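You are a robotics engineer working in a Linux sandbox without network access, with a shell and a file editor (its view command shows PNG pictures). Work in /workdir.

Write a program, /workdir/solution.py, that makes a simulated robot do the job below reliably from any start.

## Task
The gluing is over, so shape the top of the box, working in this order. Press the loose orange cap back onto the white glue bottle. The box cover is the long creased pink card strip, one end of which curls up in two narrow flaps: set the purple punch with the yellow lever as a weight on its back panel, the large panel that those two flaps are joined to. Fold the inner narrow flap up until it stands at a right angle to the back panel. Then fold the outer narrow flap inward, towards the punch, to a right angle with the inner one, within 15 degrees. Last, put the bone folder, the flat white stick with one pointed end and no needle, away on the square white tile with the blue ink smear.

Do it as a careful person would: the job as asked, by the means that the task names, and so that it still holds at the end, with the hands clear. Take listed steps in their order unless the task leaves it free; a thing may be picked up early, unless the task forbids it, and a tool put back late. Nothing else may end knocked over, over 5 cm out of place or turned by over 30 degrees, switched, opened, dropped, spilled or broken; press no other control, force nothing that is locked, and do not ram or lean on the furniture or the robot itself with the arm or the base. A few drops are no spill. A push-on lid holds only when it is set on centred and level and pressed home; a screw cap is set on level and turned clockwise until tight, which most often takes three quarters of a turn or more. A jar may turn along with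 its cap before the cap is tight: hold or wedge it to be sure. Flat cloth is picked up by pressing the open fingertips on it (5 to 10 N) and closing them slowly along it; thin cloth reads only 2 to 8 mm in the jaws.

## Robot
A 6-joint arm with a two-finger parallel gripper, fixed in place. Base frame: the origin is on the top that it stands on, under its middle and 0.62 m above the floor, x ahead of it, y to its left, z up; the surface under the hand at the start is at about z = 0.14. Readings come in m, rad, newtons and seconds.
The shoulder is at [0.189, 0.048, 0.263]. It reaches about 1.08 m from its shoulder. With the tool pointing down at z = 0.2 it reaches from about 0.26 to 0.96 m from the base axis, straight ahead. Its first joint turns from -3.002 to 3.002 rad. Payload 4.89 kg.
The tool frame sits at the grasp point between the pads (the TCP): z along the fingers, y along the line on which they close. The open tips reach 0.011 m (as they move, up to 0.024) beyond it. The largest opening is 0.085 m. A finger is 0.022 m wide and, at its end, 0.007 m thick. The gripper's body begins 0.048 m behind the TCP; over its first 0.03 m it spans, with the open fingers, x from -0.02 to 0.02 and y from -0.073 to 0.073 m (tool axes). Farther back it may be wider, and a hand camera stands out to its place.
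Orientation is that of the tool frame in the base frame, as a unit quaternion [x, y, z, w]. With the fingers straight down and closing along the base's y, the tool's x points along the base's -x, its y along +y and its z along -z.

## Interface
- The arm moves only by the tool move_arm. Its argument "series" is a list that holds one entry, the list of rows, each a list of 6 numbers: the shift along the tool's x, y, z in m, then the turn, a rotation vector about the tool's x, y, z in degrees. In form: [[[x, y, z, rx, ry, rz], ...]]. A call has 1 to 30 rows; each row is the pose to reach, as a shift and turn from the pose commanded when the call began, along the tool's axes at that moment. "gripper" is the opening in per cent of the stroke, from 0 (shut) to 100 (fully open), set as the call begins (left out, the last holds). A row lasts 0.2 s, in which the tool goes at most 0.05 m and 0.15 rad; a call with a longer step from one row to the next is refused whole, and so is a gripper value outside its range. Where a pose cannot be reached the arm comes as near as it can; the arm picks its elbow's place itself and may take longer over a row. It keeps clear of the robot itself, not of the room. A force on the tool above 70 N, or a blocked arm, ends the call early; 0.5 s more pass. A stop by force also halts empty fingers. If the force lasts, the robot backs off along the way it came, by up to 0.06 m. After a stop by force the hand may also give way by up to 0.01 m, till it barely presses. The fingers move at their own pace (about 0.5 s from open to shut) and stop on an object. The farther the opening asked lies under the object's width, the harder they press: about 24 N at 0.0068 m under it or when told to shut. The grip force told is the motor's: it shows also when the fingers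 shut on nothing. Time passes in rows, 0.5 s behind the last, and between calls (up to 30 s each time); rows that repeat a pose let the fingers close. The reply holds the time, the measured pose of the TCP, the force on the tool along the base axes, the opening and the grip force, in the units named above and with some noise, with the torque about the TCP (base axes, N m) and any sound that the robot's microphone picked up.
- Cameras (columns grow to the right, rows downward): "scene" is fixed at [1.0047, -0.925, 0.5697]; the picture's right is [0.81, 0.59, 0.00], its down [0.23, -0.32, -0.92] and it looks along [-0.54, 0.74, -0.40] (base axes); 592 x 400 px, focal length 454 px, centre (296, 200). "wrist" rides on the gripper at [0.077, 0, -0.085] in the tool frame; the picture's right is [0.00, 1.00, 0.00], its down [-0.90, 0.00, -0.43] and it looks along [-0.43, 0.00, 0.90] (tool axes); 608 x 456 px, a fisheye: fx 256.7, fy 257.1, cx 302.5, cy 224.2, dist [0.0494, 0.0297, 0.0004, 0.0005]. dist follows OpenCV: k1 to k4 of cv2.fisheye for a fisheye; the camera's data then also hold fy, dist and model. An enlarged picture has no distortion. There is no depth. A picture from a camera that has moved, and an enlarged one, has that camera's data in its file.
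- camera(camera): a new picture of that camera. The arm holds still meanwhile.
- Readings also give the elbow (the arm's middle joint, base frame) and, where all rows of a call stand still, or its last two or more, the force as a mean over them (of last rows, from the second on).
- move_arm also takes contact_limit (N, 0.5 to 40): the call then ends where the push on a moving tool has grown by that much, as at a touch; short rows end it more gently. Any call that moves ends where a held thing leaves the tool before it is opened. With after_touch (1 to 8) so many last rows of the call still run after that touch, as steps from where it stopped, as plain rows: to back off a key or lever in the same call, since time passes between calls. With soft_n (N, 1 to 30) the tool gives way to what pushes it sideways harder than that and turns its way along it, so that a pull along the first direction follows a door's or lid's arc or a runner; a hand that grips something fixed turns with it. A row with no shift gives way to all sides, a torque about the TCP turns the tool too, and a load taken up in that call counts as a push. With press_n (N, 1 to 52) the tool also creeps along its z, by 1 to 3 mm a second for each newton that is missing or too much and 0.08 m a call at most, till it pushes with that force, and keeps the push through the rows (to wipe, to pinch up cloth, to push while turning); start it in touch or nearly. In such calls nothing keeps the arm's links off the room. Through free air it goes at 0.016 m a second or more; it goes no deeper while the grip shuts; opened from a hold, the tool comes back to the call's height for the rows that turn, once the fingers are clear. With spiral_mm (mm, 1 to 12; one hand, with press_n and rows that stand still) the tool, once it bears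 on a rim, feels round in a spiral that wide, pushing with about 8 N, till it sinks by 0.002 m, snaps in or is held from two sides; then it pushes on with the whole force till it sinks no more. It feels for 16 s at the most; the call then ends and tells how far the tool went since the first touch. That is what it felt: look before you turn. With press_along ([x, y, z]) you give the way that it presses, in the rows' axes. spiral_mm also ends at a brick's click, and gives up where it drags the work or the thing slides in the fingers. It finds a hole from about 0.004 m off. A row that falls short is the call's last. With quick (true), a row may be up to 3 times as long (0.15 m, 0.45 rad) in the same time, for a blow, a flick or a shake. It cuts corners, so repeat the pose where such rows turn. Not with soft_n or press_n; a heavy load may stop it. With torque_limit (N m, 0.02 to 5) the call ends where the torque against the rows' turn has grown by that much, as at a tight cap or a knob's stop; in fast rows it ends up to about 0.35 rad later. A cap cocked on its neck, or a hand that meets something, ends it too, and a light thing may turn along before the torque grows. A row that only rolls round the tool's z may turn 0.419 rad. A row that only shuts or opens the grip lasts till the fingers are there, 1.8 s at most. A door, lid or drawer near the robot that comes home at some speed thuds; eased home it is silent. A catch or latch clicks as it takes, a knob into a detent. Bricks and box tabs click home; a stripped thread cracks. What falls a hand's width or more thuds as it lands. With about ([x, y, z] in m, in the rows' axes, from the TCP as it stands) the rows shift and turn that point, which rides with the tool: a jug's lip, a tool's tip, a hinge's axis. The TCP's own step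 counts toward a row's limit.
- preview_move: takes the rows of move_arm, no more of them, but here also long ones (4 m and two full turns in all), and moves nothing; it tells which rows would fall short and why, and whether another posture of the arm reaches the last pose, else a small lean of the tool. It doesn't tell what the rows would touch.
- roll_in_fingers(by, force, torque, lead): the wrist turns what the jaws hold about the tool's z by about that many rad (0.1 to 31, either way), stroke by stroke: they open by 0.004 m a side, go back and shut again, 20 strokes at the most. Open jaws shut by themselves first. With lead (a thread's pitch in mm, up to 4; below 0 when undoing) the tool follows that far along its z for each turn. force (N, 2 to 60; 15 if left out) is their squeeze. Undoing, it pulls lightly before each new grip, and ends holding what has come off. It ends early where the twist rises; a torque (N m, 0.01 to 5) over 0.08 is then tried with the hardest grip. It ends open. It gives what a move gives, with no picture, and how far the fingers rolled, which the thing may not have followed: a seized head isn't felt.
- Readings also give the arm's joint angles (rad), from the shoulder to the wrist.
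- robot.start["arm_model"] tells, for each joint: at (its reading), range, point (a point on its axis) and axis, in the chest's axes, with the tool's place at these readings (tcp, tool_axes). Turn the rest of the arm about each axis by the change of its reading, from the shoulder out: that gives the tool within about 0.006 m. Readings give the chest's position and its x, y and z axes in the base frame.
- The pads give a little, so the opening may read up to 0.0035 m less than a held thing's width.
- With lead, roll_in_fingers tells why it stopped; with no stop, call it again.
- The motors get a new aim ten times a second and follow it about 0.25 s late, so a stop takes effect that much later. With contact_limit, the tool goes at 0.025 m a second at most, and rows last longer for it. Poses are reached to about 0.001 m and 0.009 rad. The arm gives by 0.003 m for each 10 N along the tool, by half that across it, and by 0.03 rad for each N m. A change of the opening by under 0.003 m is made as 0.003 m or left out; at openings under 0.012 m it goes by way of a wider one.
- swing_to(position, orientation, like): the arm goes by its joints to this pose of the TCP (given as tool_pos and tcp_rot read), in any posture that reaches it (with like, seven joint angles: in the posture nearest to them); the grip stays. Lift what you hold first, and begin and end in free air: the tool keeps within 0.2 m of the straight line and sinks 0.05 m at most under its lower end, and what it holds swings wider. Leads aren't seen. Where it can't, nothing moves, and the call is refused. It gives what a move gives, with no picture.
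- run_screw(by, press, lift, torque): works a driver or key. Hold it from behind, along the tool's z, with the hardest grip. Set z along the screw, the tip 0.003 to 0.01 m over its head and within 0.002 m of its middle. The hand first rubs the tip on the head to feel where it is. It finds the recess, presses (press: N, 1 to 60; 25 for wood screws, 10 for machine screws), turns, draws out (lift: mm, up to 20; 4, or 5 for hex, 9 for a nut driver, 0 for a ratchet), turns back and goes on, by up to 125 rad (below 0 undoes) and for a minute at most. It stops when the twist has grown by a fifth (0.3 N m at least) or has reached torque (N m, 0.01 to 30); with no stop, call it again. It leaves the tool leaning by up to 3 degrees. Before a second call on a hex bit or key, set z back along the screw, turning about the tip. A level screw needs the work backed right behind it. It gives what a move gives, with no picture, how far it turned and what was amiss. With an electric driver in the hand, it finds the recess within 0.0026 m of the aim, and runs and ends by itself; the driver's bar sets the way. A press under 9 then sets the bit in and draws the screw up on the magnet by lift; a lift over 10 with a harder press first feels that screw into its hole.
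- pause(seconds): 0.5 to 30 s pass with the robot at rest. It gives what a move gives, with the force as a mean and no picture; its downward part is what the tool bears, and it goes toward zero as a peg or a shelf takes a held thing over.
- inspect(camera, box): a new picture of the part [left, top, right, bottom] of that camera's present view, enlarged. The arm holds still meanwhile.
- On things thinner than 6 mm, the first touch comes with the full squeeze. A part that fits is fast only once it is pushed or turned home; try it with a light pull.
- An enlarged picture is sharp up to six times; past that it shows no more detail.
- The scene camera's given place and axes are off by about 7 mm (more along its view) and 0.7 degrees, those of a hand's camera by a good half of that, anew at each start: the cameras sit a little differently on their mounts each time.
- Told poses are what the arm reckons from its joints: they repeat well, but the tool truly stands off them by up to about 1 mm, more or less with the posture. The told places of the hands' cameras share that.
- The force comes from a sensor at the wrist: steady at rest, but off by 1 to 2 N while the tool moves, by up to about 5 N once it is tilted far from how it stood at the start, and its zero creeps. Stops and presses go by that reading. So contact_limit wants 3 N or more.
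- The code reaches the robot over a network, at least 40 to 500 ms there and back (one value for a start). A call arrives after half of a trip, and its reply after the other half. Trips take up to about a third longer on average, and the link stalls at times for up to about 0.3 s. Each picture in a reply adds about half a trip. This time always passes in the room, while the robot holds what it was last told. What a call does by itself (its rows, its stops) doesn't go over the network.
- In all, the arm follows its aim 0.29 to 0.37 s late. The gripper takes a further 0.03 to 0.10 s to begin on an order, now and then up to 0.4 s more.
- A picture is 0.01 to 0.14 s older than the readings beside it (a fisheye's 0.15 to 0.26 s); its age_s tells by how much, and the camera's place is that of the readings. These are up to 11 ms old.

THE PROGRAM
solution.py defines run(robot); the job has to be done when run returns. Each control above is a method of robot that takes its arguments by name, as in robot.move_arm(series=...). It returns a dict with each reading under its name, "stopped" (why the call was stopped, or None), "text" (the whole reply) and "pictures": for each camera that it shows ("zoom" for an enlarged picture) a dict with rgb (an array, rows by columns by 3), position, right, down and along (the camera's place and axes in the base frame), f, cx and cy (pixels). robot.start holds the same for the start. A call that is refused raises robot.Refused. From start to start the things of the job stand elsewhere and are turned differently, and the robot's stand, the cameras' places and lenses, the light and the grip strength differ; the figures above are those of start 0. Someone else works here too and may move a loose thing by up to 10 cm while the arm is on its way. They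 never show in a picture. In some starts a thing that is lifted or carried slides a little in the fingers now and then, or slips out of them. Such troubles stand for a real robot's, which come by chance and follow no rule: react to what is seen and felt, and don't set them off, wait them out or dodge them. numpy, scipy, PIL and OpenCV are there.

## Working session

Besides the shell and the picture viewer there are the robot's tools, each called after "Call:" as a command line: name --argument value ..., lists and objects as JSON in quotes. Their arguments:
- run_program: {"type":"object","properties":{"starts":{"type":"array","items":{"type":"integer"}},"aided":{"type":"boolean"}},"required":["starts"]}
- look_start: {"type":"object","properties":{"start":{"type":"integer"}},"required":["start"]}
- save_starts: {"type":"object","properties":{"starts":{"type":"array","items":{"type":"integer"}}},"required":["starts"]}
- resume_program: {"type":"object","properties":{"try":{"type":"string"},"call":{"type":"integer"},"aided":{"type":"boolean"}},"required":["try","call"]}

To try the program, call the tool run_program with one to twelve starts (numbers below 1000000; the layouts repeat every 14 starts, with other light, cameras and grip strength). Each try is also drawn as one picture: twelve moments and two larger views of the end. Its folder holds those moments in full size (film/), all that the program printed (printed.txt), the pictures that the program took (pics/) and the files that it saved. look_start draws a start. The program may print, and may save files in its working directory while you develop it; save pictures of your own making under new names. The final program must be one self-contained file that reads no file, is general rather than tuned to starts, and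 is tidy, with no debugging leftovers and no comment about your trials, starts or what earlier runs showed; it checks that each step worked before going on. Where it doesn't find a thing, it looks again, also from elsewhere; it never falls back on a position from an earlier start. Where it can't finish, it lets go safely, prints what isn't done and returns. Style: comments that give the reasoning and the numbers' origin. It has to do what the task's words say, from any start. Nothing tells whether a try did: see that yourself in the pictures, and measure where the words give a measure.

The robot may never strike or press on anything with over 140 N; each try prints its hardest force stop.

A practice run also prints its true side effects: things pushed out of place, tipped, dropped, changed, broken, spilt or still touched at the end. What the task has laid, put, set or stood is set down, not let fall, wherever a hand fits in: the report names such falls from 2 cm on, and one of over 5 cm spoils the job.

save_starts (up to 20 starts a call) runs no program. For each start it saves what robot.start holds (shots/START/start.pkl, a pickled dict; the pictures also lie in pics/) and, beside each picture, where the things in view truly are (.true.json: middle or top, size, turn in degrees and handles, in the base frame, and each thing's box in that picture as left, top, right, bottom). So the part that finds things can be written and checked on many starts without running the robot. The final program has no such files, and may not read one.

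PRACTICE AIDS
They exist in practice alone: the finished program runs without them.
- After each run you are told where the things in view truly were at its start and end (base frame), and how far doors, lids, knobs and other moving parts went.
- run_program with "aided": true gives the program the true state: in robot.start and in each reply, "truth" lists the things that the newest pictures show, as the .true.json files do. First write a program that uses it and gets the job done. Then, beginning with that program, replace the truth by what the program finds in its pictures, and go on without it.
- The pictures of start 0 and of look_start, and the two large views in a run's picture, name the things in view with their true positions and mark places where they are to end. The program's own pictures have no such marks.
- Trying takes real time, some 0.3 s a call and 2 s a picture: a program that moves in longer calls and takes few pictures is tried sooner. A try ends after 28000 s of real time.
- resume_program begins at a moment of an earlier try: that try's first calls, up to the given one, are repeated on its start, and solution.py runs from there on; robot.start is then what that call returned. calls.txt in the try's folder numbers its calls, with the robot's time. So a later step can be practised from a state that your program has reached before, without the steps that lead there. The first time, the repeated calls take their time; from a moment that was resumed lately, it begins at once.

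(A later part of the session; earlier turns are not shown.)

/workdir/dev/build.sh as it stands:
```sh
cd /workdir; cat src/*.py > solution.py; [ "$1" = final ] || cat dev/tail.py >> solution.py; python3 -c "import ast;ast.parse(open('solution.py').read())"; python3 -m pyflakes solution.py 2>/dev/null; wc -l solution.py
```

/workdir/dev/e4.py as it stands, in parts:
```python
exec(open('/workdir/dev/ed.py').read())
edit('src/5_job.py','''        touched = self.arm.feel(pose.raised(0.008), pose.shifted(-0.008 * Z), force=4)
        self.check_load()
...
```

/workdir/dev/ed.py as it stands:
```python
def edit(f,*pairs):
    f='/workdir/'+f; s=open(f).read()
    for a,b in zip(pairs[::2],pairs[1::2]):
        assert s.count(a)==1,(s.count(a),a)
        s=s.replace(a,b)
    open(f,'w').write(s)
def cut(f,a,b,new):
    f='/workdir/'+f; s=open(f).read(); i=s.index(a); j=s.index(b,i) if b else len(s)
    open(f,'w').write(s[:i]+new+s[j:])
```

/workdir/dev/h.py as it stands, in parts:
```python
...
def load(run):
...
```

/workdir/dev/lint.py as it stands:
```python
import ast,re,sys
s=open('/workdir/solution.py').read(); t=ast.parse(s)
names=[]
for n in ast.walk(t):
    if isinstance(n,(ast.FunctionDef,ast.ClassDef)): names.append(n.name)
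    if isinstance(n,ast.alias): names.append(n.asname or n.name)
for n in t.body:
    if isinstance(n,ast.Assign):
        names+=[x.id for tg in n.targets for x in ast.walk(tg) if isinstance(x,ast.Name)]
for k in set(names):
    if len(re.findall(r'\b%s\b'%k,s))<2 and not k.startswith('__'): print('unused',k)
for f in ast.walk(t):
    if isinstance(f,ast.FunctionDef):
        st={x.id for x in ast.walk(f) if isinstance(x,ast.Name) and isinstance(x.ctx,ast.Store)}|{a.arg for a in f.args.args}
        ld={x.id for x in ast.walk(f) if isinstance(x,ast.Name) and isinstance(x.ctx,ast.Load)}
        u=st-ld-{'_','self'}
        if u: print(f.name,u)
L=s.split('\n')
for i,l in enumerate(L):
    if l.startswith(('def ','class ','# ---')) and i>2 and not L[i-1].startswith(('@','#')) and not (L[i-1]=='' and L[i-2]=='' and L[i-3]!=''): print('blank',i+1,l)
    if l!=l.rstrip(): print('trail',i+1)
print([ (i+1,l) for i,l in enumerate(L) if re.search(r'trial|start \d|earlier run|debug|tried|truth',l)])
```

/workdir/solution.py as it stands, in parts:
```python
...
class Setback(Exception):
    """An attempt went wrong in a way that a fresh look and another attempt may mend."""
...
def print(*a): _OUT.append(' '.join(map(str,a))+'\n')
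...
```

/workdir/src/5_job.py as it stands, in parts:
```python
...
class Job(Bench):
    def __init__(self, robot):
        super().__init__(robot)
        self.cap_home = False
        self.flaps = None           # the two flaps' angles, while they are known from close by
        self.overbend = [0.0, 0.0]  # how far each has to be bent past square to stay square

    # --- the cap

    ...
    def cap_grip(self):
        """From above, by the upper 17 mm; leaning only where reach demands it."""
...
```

Call:
run_program --starts '[19,27,29,30,35,37]' --aided true

```text
start 19: the program ran to its end; ended at 441 s after 183 calls; force stops 0; side effects: none; picture: runs/029_start19/film.png
truly, at the start (base frame, m): glue bottle middle [0.67, -0.235, 0.206], turned -136.0 degrees; corner punch middle [0.648, -0.37, 0.155], turned -154.0 degrees; box cover back panel top [0.65, -0.47, 0.141], turned 90.0 degrees; box top flap middle [0.588, -0.47, 0.147], turned to 21.9 degrees (shut 90.0, open 0.0); flowered closing flap middle [0.569, -0.47, 0.166], turned to 57.0 degrees (shut 90.0, open 0.0); bone folder middle [0.678, -0.607, 0.143], turned -39.0 degrees; ink mixing tile middle [0.547, -0.083, 0.144], turned -22.0 degrees; ink blending tool middle [0.49, 0.055, 0.172], turned 0.0 degrees; plywood coaster blank middle [0.565, 0.055, 0.142], turned -4.0 degrees; word sticker middle [0.761, 0.057, 0.198], turned -19.0 degrees; word sticker middle [0.749, 0.024, 0.177], turned -19.0 degrees; spray bottle cap middle [0.822, -0.094, 0.246], turned 150.0 degrees; rubber stamp middle [0.415, 0.055, 0.167], turned -6.0 degrees; ink pad middle [0.51, 0.145, 0.146], turned 0.0 degrees; sticker card middle [0.791, 0.014, 0.179], turned -19.0 degrees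; wet wipe pack middle [0.722, -0.102, 0.15]
truly, at the end (base frame, m): glue bottle middle [0.67, -0.235, 0.206], turned -136.0 degrees; corner punch middle [0.652, -0.47, 0.156], turned -90.0 degrees; box cover back panel top [0.653, -0.47, 0.141], turned 90.0 degrees; box top flap middle [0.607, -0.47, 0.158], turned to 89.9 degrees (shut 90.0, open 0.0); flowered closing flap middle [0.619, -0.47, 0.176], turned to 88.6 degrees (shut 90.0, open 0.0); bone folder middle [0.548, -0.085, 0.15], turned 9.0 degrees; ink mixing tile middle [0.547, -0.083, 0.144], turned -22.0 degrees; corner punch lever middle [0.679, -0.47, 0.175], turned to -0.0 degrees (shut 0.0, open 30.0); box cover middle [0.653, -0.47, 0.14], turned 90.0 degrees; box bottom flap middle [0.716, -0.47, 0.142], turned to 5.1 degrees (shut 90.0, open 0.0); glue bottle cap middle [0.67, -0.235, 0.262], turned 4.0 degrees; box front flap middle [0.777, -0.47, 0.157], turned to 11.9 degrees (shut 90.0, open 0.0); cork piercing mat middle [0.41, -0.335, 0.143], turned 2.0 degrees; gift card blank middle [0.547, -0.196, 0.14], turned 4.0 degrees; gift card blank middle [0.479, -0.2, 0.14], turned 1.0 degrees; gift card blank middle [0.411, -0.196, 0.14], turned -3.0 degrees
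truly, parts that move: box top flap turns from 90 (shut) to 0 (open) degrees: 21.9 at the start, 21.8 to 89.9 on the way, 89.9 at the end; flowered closing flap turns from 90 (shut) to 0 (open) degrees: 57 at the start, 57 to 88.6 on the way, 88.6 at the end; corner punch lever turns from 0 (shut) to 30 (open) degrees: -0 at the start, -0 to -0 on the way, -0 at the end; spray button slides from 0 (shut) to 6 (open) mm: -0 at the start, -0 to -0 on the way, -0 at the end; box front flap turns from 90 (shut) to 0 (open) degrees: 12 at the start, 11.9 to 12 on the way, 11.9 at the end; box bottom flap turns from 90 (shut) to 0 (open) degrees: 5.4 at the start, 5.1 to 5.4 on the way, 5.1 at the end; greeting card front turns from 0 (shut) to 180 (open) degrees: 32 at the start, 32 to 32 on the way, 32 at the end
All steps are done.

start 27: the program ran to its end; ended at 497 s after 188 calls; force stops 0; side effects: none; picture: runs/029_start27/film.png
truly, at the start (base frame, m): glue bottle middle [0.7, -0.371, 0.206], turned -41.0 degrees; corner punch middle [0.607, -0.313, 0.155], turned -142.0 degrees; box cover back panel top [0.65, -0.47, 0.141], turned 90.0 degrees; box top flap middle [0.588, -0.47, 0.148], turned to 22.0 degrees (shut 90.0, open 0.0); flowered closing flap middle [0.57, -0.47, 0.167], turned to 57.0 degrees (shut 90.0, open 0.0); bone folder middle [0.529, -0.559, 0.143], turned -139.0 degrees; ink mixing tile middle [0.572, -0.091, 0.144], turned 156.0 degrees; ink blending tool middle [0.49, 0.055, 0.172], turned 0.0 degrees; rubber stamp middle [0.415, 0.055, 0.167], turned -6.0 degrees; rubber stamp middle [0.345, 0.055, 0.167], turned 4.0 degrees; ink pad middle [0.375, 0.145, 0.146], turned 0.0 degrees; ink pad middle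 [0.51, 0.145, 0.146], turned 0.0 degrees; greeting card front middle [0.369, -0.065, 0.161], turned to 32.0 degrees (shut 0.0, open 180.0); plywood coaster blank middle [0.565, 0.055, 0.142], turned -4.0 degrees; folded greeting card middle [0.375, -0.065, 0.14], turned 3.0 degrees; blue ink pad lid middle [0.375, 0.217, 0.142], turned to 180.0 degrees (shut 0.0, open 180.0)
truly, at the end (base frame, m): glue bottle middle [0.701, -0.371, 0.206], turned -41.0 degrees; corner punch middle [0.664, -0.468, 0.156], turned -61.0 degrees; box cover back panel top [0.66, -0.465, 0.141], turned 89.0 degrees; box top flap middle [0.614, -0.464, 0.158], turned to 88.6 degrees (shut 90.0, open 0.0); flowered closing flap middle [0.626, -0.464, 0.176], turned to 88.8 degrees (shut 90.0, open 0.0); bone folder middle [0.574, -0.093, 0.15], turned -54.0 degrees; ink mixing tile middle [0.572, -0.091, 0.144], turned 156.0 degrees; glue bottle cap middle [0.701, -0.371, 0.262], turned 0.0 degrees; corner punch lever middle [0.688, -0.454, 0.175], turned to -0.0 degrees (shut 0.0, open 30.0); box cover middle [0.66, -0.465, 0.14], turned 89.0 degrees; box bottom flap middle [0.724, -0.466, 0.141], turned to 1.4 degrees (shut 90.0, open 0.0); box front flap middle [0.786, -0.467, 0.152], turned to 12.0 degrees (shut 90.0, open 0.0); cork piercing mat middle [0.41, -0.335, 0.143], turned 2.0 degrees; gift card blank middle [0.547, -0.196, 0.14], turned 4.0 degrees; gift card blank middle [0.479, -0.2, 0.14], turned 1.0 degrees; gift card blank middle [0.411, -0.196, 0.14], turned -3.0 degrees
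truly, parts that move: box top flap turns from 90 (shut) to 0 (open) degrees: 22 at the start, 16.2 to 88.6 on the way, 88.6 at the end; flowered closing flap turns from 90 (shut) to 0 (open) degrees: 57 at the start, 56.8 to 88.8 on the way, 88.8 at the end; greeting card front turns from 0 (shut) to 180 (open) degrees: 32 at the start, 32 to 32 on the way, 32 at the end; blue ink pad lid turns from 0 (shut) to 180 (open) degrees: 180 at the start, 180 to 180 on the way, 180 at the end; corner punch lever turns from 0 (shut) to 30 (open) degrees: -0 at the start, -0 to -0 on the way, -0 at the end; spray button slides from 0 (shut) to 6 (open) mm: -0 at the start, -0 to -0 on the way, -0 at the end; box front flap turns from 90 (shut) to 0 (open) degrees: 12 at the start, 12 to 12.2 on the way, 12 at the end; box bottom flap turns from 90 (shut) to 0 (open) degrees: 5.8 at the start, 1.4 to 5.8 on the way, 1.4 at the end
All steps are done.

start 29: the program ran to its end; ended at 441 s after 190 calls; force stops 0; side effects: none; picture: runs/029_start29/film.png
truly, at the start (base frame, m): glue bottle middle [0.83, -0.22, 0.206], turned -159.0 degrees; corner punch middle [0.68, -0.315, 0.155], turned -28.0 degrees; box cover back panel top [0.7, -0.47, 0.141], turned 90.0 degrees; box top flap middle [0.638, -0.47, 0.147], turned to 21.9 degrees (shut 90.0, open 0.0); flowered closing flap middle [0.619, -0.47, 0.166], turned to 57.0 degrees (shut 90.0, open 0.0); bone folder middle [0.894, -0.586, 0.143], turned 148.0 degrees; ink mixing tile middle [0.599, -0.051, 0.144], turned -86.0 degrees; ink blending tool middle [0.54, 0.055, 0.172], turned 0.0 degrees; rubber stamp middle [0.465, 0.055, 0.167], turned -6.0 degrees; ink pad middle [0.56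, 0.145, 0.146], turned 0.0 degrees; ink pad middle [0.425, 0.145, 0.146], turned 0.0 degrees; rubber stamp middle [0.395, 0.055, 0.167], turned 4.0 degrees; plywood coaster blank middle [0.615, 0.055, 0.142], turned -4.0 degrees; red ink pad lid middle [0.56, 0.217, 0.142], turned to 180.0 degrees (shut 0.0, open 180.0); blue ink pad lid middle [0.425, 0.217, 0.142], turned to 180.0 degrees (shut 0.0, open 180.0); greeting card front middle [0.419, -0.065, 0.161], turned to 32.0 degrees (shut 0.0, open 180.0)
truly, at the end (base frame, m): glue bottle middle [0.83, -0.22, 0.206], turned -159.0 degrees; corner punch middle [0.709, -0.47, 0.156], turned -90.0 degrees; box cover back panel top [0.704, -0.47, 0.141], turned 90.0 degrees; box top flap middle [0.657, -0.47, 0.158], turned to 86.8 degrees (shut 90.0, open 0.0); flowered closing flap middle [0.669, -0.47, 0.176], turned to 90.3 degrees (shut 90.0, open 0.0); bone folder middle [0.599, -0.051, 0.15], turned -40.0 degrees; ink mixing tile middle [0.599, -0.051, 0.144], turned -86.0 degrees; corner punch lever middle [0.736, -0.47, 0.175], turned to -0.0 degrees (shut 0.0, open 30.0); box cover middle [0.704, -0.47, 0.14], turned 90.0 degrees; box bottom flap middle [0.767, -0.47, 0.142], turned to 5.1 degrees (shut 90.0, open 0.0); box front flap middle [0.829, -0.47, 0.157], turned to 11.9 degrees (shut 90.0, open 0.0); cork piercing mat middle [0.46, -0.335, 0.143], turned 2.0 degrees; glue bottle cap middle [0.83, -0.22, 0.262], turned -6.0 degrees; gift card blank middle [0.597, -0.196, 0.14], turned 4.0 degrees; gift card blank middle [0.529, -0.2, 0.14], turned 1.0 degrees; gift card blank middle [0.461, -0.196, 0.14], turned -3.0 degrees
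truly, parts that move: box top flap turns from 90 (shut) to 0 (open) degrees: 21.9 at the start, 21.9 to 86.8 on the way, 86.8 at the end; flowered closing flap turns from 90 (shut) to 0 (open) degrees: 57 at the start, 57 to 90.3 on the way, 90.3 at the end; red ink pad lid turns from 0 (shut) to 180 (open) degrees: 180 at the start, 180 to 180 on the way, 180 at the end; blue ink pad lid turns from 0 (shut) to 180 (open) degrees: 180 at the start, 180 to 180 on the way, 180 at the end; greeting card front turns from 0 (shut) to 180 (open) degrees: 32 at the start, 32 to 32 on the way, 32 at the end; corner punch lever turns from 0 (shut) to 30 (open) degrees: -0 at the start, -0 to -0 on the way, -0 at the end; spray button slides from 0 (shut) to 6 (open) mm: -0 at the start, -0 to -0 on the way, -0 at the end; box bottom flap turns from 90 (shut) to 0 (open) degrees: 5.4 at the start, 5.1 to 5.4 on the way, 5.1 at the end
All steps are done.

start 30: the program ran to its end; ended at 398 s after 175 calls; force stops 1, the hardest at 70 N; side effects: none; picture: runs/029_start30/film.png
truly, at the start (base frame, m): glue bottle middle [0.738, -0.22, 0.206], turned -10.0 degrees; corner punch middle [0.631, -0.233, 0.155], turned -153.0 degrees; box cover back panel top [0.65, -0.47, 0.141], turned 90.0 degrees; box top flap middle [0.588, -0.47, 0.147], turned to 21.9 degrees (shut 90.0, open 0.0); flowered closing flap middle [0.569, -0.47, 0.166], turned to 57.0 degrees (shut 90.0, open 0.0); bone folder middle [0.553, -0.523, 0.143], turned 88.0 degrees; ink mixing tile middle [0.484, -0.094, 0.144], turned -13.0 degrees; cork piercing mat middle [0.41, -0.335, 0.143], turned 2.0 degrees; gift card blank middle [0.343, -0.2, 0.14], turned 2.0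 degrees; gift card blank middle [0.411, -0.196, 0.14], turned -3.0 degrees; gift card blank middle [0.479, -0.2, 0.14], turned 1.0 degrees; greeting card front middle [0.369, -0.065, 0.161], turned to 32.0 degrees (shut 0.0, open 180.0); folded greeting card middle [0.375, -0.065, 0.14], turned 3.0 degrees; gift card blank middle [0.547, -0.196, 0.14], turned 4.0 degrees
truly, at the end (base frame, m): glue bottle middle [0.739, -0.221, 0.206], turned -10.0 degrees; corner punch middle [0.657, -0.472, 0.156], turned -90.0 degrees; box cover back panel top [0.652, -0.472, 0.141], turned 91.0 degrees; box top flap middle [0.607, -0.473, 0.158], turned to 91.0 degrees (shut 90.0, open 0.0); flowered closing flap middle [0.619, -0.472, 0.175], turned to 88.4 degrees (shut 90.0, open 0.0); bone folder middle [0.486, -0.095, 0.151], turned -118.0 degrees; ink mixing tile middle [0.484, -0.094, 0.144], turned -13.0 degrees; corner punch lever middle [0.684, -0.472, 0.175], turned to -0.0 degrees (shut 0.0, open 30.0); box cover middle [0.652, -0.472, 0.14], turned 91.0 degrees; box bottom flap middle [0.716, -0.47, 0.142], turned to 4.7 degrees (shut 90.0, open 0.0); box front flap middle [0.777, -0.469, 0.156], turned to 11.9 degrees (shut 90.0, open 0.0); glue bottle cap middle [0.739, -0.221, 0.262], turned 0.0 degrees; cork piercing mat middle [0.41, -0.335, 0.143], turned 2.0 degrees; gift card blank middle [0.547, -0.196, 0.14], turned 4.0 degrees; gift card blank middle [0.479, -0.2, 0.14], turned 1.0 degrees; gift card blank middle [0.411, -0.196, 0.14], turned -3.0 degrees
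truly, parts that move: box top flap turns from 90 (shut) to 0 (open) degrees: 21.9 at the start, 21.7 to 91 on the way, 91 at the end; flowered closing flap turns from 90 (shut) to 0 (open) degrees: 57 at the start, 57 to 88.4 on the way, 88.4 at the end; greeting card front turns from 0 (shut) to 180 (open) degrees: 32 at the start, 32 to 32 on the way, 32 at the end; corner punch lever turns from 0 (shut) to 30 (open) degrees: -0 at the start, -0 to -0 on the way, -0 at the end; spray button slides from 0 (shut) to 6 (open) mm: -0 at the start, -0 to -0 on the way, -0 at the end; box front flap turns from 90 (shut) to 0 (open) degrees: 12 at the start, 11.9 to 12 on the way, 11.9 at the end; box bottom flap turns from 90 (shut) to 0 (open) degrees: 5.4 at the start, 4.7 to 5.4 on the way, 4.7 at the end
All steps are done.

start 35: the program ran to its end; ended at 469 s after 195 calls; force stops 0; side effects: none; picture: runs/029_start35/film.png
truly, at the start (base frame, m): glue bottle middle [0.806, -0.222, 0.206], turned -41.0 degrees; corner punch middle [0.668, -0.351, 0.155], turned 87.0 degrees; box cover back panel top [0.65, -0.47, 0.141], turned 90.0 degrees; box top flap middle [0.588, -0.47, 0.147], turned to 21.9 degrees (shut 90.0, open 0.0); flowered closing flap middle [0.569, -0.47, 0.166], turned to 57.0 degrees (shut 90.0, open 0.0); bone folder middle [0.656, -0.56, 0.143], turned -154.0 degrees; ink mixing tile middle [0.456, -0.088, 0.144], turned -9.0 degrees; cork piercing mat middle [0.41, -0.335, 0.143], turned 2.0 degrees; gift card blank middle [0.343, -0.2, 0.14], turned 2.0 degrees; gift card blank middle [0.411, -0.196, 0.14], turned -3.0 degrees; gift card blank middle [0.479, -0.2, 0.14], turned 1.0 degrees; corner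 punch lever middle [0.641, -0.35, 0.174], turned to -0.0 degrees (shut 0.0, open 30.0)
truly, at the end (base frame, m): glue bottle middle [0.806, -0.222, 0.206], turned -41.0 degrees; corner punch middle [0.654, -0.471, 0.156], turned -90.0 degrees; box cover back panel top [0.652, -0.47, 0.141], turned 91.0 degrees; box top flap middle [0.606, -0.471, 0.158], turned to 89.7 degrees (shut 90.0, open 0.0); flowered closing flap middle [0.618, -0.471, 0.176], turned to 89.1 degrees (shut 90.0, open 0.0); bone folder middle [0.458, -0.089, 0.151], turned 37.0 degrees; ink mixing tile middle [0.456, -0.088, 0.144], turned -8.0 degrees; corner punch lever middle [0.682, -0.471, 0.175], turned to -0.0 degrees (shut 0.0, open 30.0); box cover middle [0.652, -0.47, 0.14], turned 91.0 degrees; box bottom flap middle [0.715, -0.469, 0.14], turned to 0.0 degrees (shut 90.0, open 0.0); box front flap middle [0.777, -0.468, 0.152], turned to 14.1 degrees (shut 90.0, open 0.0); cork piercing mat middle [0.41, -0.335, 0.143], turned 2.0 degrees; glue bottle cap middle [0.806, -0.222, 0.262], turned 0.0 degrees; gift card blank middle [0.547, -0.196, 0.14], turned 4.0 degrees; gift card blank middle [0.479, -0.2, 0.14], turned 1.0 degrees; gift card blank middle [0.411, -0.196, 0.14], turned -3.0 degrees
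truly, parts that move: box top flap turns from 90 (shut) to 0 (open) degrees: 21.9 at the start, 21.2 to 89.7 on the way, 89.7 at the end; flowered closing flap turns from 90 (shut) to 0 (open) degrees: 57 at the start, 57 to 89.1 on the way, 89.1 at the end; corner punch lever turns from 0 (shut) to 30 (open) degrees: -0 at the start, -0 to -0 on the way, -0 at the end; spray button slides from 0 (shut) to 6 (open) mm: -0 at the start, -0 to -0 on the way, -0 at the end; box front flap turns from 90 (shut) to 0 (open) degrees: 12 at the start, 12 to 14.6 on the way, 14.1 at the end; box bottom flap turns from 90 (shut) to 0 (open) degrees: 5.4 at the start, -0.1 to 5.4 on the way, 0 at the end; greeting card front turns from 0 (shut) to 180 (open) degrees: 32 at the start, 31.9 to 32 on the way, 31.9 at the end
All steps are done.

start 37: the program ran to its end; ended at 420 s after 177 calls; force stops 0; side effects: none; picture: runs/029_start37/film.png
truly, at the start (base frame, m): glue bottle middle [0.661, -0.379, 0.206], turned 134.0 degrees; corner punch middle [0.693, -0.302, 0.155], turned -99.0 degrees; box cover back panel top [0.7, -0.47, 0.141], turned 90.0 degrees; box top flap middle [0.638, -0.47, 0.147], turned to 21.9 degrees (shut 90.0, open 0.0); flowered closing flap middle [0.619, -0.47, 0.166], turned to 57.0 degrees (shut 90.0, open 0.0); bone folder middle [0.646, -0.607, 0.143], turned -38.0 degrees; ink mixing tile middle [0.537, -0.054, 0.144], turned -86.0 degrees; gift card blank middle [0.597, -0.196, 0.14], turned 4.0 degrees; gift card blank middle [0.529, -0.2, 0.14], turned 1.0 degrees; greeting card front middle [0.419, -0.065, 0.161], turned to 32.0 degrees (shut 0.0, open 180.0); gift card blank middle [0.461,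 -0.196, 0.14], turned -3.0 degrees; folded greeting card middle [0.425, -0.065, 0.14], turned 3.0 degrees; ink blending tool middle [0.54, 0.055, 0.172], turned 0.0 degrees; corner punch lever middle [0.72, -0.306, 0.174], turned to -0.0 degrees (shut 0.0, open 30.0); wet wipe pack middle [0.772, -0.102, 0.15]; plywood coaster blank middle [0.615, 0.055, 0.142], turned -4.0 degrees
truly, at the end (base frame, m): glue bottle middle [0.662, -0.378, 0.206], turned 134.0 degrees; corner punch middle [0.704, -0.486, 0.156], turned -91.0 degrees; box cover back panel top [0.698, -0.486, 0.141], turned 89.0 degrees; box top flap middle [0.651, -0.485, 0.158], turned to 87.5 degrees (shut 90.0, open 0.0); flowered closing flap middle [0.663, -0.485, 0.176], turned to 88.8 degrees (shut 90.0, open 0.0); bone folder middle [0.536, -0.053, 0.15], turned -41.0 degrees; ink mixing tile middle [0.537, -0.054, 0.144], turned -86.0 degrees; glue bottle cap middle [0.662, -0.378, 0.262], turned 0.0 degrees; corner punch lever middle [0.731, -0.486, 0.175], turned to -0.0 degrees (shut 0.0, open 30.0); box cover middle [0.698, -0.486, 0.14], turned 89.0 degrees; box bottom flap middle [0.762, -0.488, 0.14], turned to 0.0 degrees (shut 90.0, open 0.0); box front flap middle [0.824, -0.489, 0.149], turned to 10.7 degrees (shut 90.0, open 0.0); cork piercing mat middle [0.46, -0.335, 0.143], turned 2.0 degrees; gift card blank middle [0.597, -0.196, 0.14], turned 4.0 degrees; gift card blank middle [0.529, -0.2, 0.14], turned 1.0 degrees; gift card blank middle [0.461, -0.196, 0.14], turned -3.0 degrees
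truly, parts that move: box top flap turns from 90 (shut) to 0 (open) degrees: 21.9 at the start, 18.7 to 87.5 on the way, 87.5 at the end; flowered closing flap turns from 90 (shut) to 0 (open) degrees: 57 at the start, 57 to 88.8 on the way, 88.8 at the end; greeting card front turns from 0 (shut) to 180 (open) degrees: 32 at the start, 32 to 32 on the way, 32 at the end; corner punch lever turns from 0 (shut) to 30 (open) degrees: -0 at the start, -0 to -0 on the way, -0 at the end; spray button slides from 0 (shut) to 6 (open) mm: -0 at the start, -0 to -0 on the way, -0 at the end; box bottom flap turns from 90 (shut) to 0 (open) degrees: 5.4 at the start, 0 to 5.4 on the way, 0 at the end; box front flap turns from 90 (shut) to 0 (open) degrees: 12 at the start, 10.7 to 12 on the way, 10.7 at the end
All steps are done.
```

```bash
cd /workdir && grep -B8 -A6 "70 N (the readings are from after the stop); the commanded pose is now the measured one$" runs/029_start30/out.txt | cut -c1-190; grep -h "close_on punch" runs/029*/out.txt
```

```text
   SLIDE 130 295.4 folder [ 0.6 -0.  35.   5. ] [0.5731, -0.1253, 0.2039]
FORCED folder 0.083
   SLIDE 132 298.6 folder [-7.9 10.2 35.5  5. ] [0.5643, -0.121, 0.2045]
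put the bone folder on the tile: forced
146 survey bottle(1.2 -0.5 -0.5 y0) card(1.7 -0.2 -0.5 y1 90.2/91.0 87.0/88.4) tile(1.4 -1.1 -0.8 y0) punch(1.5 -0.8 -0.3 y0) folder(1.1 -1.5 -2.4 y-0 tilt 2/5) table 0.1395 [15s]
152 measure_flaps card(1.0 0.3 -0.5 y0 90.8/91.0 87.7/88.4) 
155 glance moved [] folder(0.4 0.1 -2.4 y-1 tilt 2/5) 
157 glance moved [] folder(0.6 -0.5 -2.4 y-0 tilt 2/5) 
   STOP 159 stopped in row 15: the force on the tool passed its limit at 70 N (the readings are from after the stop); the commanded pose is now the measured one
159 feel True above far by 4.2 
161 close_on folder [0.5797, -0.1346, 0.165] y-72 p0 w0.0196  
163 carry [0.4989, -0.0677, 0.202] y62 p-2 
164 glance moved [] tile(1.4 -1.1 -0.8 y0) 
165 feel True above far by 9.4 
169 glance moved [] tile(1.0 -0.6 -0.8 y0) folder(1.1 -0.1 -8.0 y0) 
 53 close_on punch [0.6501, -0.3704, 0.1628] y-63 p-0 w0.0675  
 86 close_on punch [0.6604, -0.4565, 0.1618] y4 p0 w0.0688  
 45 close_on punch [0.6078, -0.3148, 0.1628] y-51 p0 w0.0683  
 78 close_on punch [0.6454, -0.4527, 0.1629] y-3 p0 w0.0683  
 59 close_on punch [0.6113, -0.3137, 0.1622] y59 p0 w0.0684  
 92 close_on punch [0.7038, -0.4477, 0.1618] y6 p0 w0.0688  
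 45 close_on punch [0.6286, -0.2282, 0.1627] y-64 p-0 w0.0684  
 78 close_on punch [0.6557, -0.4344, 0.1636] y11 p0 w0.0696  
 56 close_on punch [0.6707, -0.3498, 0.1625] y-183 p-0 w0.0685  
 89 close_on punch [0.6744, -0.4257, 0.1616] y-14 p0 w0.0692  
 45 close_on punch [0.7087, -0.3036, 0.1608] y-8 p30 w0.0689  
 78 close_on punch [0.7217, -0.4731, 0.1638] y-251 p-0 w0.0685  
```

```bash
cd /workdir && cat > dev/e5.py <<'EOF'
exec(open('/workdir/dev/ed.py').read())
edit('src/5_job.py','''        self.cap_home = False
        grip = self.cap_grip()
''','''        self.cap_home = False
        if 'cap' not in self.things:
            raise Setback('the cap is no longer on the bottle')
        grip = self.cap_grip()
''')
EOF
python3 dev/e5.py; sh dev/build.sh final; python3 dev/lint.py; awk 'length>100' solution.py | wc -l; grep -n "open(\|pickle\|truth\|import os\|import time" solution.py
# give-up path: a stand-in robot whose camera shows nothing
python3 - <<'EOF'
import pickle,runpy,numpy as np,time
from scipy.spatial.transform import Rotation as R
g=runpy.run_path('/workdir/solution.py')
st=pickle.load(open('/workdir/shots/0/start.pkl','rb'))
class Rb:
    class Refused(Exception): pass
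    start=st; r=dict(st); n=0
    def move_arm(s,series,gripper=None,**k):
        q=R.from_quat(s.r['tcp_rot']); row=series[0][-1]; s.n+=1
        s.r=dict(s.r,tool_pos=np.array(s.r['tool_pos'])+q.apply(row[:3]),tcp_rot=(q*R.from_rotvec(row[3:],degrees=True)).as_quat(),stopped=None,text='')
        if gripper is not None: s.r['gripper_width']=gripper*0.00085
        return s.r
    def camera(s,camera):
        p=dict(st['pictures']['wrist']); q=R.from_quat(s.r['tcp_rot']); q0=R.from_quat(st['tcp_rot']); d=q*q0.inv()
        p.update(rgb=np.full_like(p['rgb'],40),position=s.r['tool_pos']+d.apply(np.array(p['position'])-st['tool_pos']),**{k:d.apply(p[k]) for k in('right','down','along')})
        return {'pictures':{'wrist':p}}
t=time.time(); rb=Rb(); g['run'](rb); print(rb.n,'moves',round(time.time()-t),'s')
EOF
```

```text
1563 solution.py
unused run
[]
0
set the cap on the glue bottle: not found: bottle, punch, card, tile, folder, cap
set the cap on the glue bottle: not found: bottle, punch, card, tile, folder, cap
set the cap on the glue bottle: not found: bottle, punch, card, tile, folder, cap
set the cap on the glue bottle: not found: bottle, punch, card, tile, folder, cap
set the cap on the glue bottle: not found: bottle, punch, card, tile, folder, cap
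set the cap on the glue bottle: not found: bottle, punch, card, tile, folder, cap
set the cap on the glue bottle: not found: bottle, punch, card, tile, folder, cap
set the cap on the glue bottle: not found: bottle, punch, card, tile, folder, cap
set the cap on the glue bottle: not found: bottle, punch, card, tile, folder, cap
set the cap on the glue bottle: not found: bottle, punch, card, tile, folder, cap
set the cap on the glue bottle: not found: bottle, punch, card, tile, folder, cap
set the cap on the glue bottle: not found: bottle, punch, card, tile, folder, cap
Not done: set the cap on the glue bottle; press the cap home; set the punch on the back panel; fold the inner flap up; fold the outer flap inward; put the bone folder on the tile
157 moves 91 s
```

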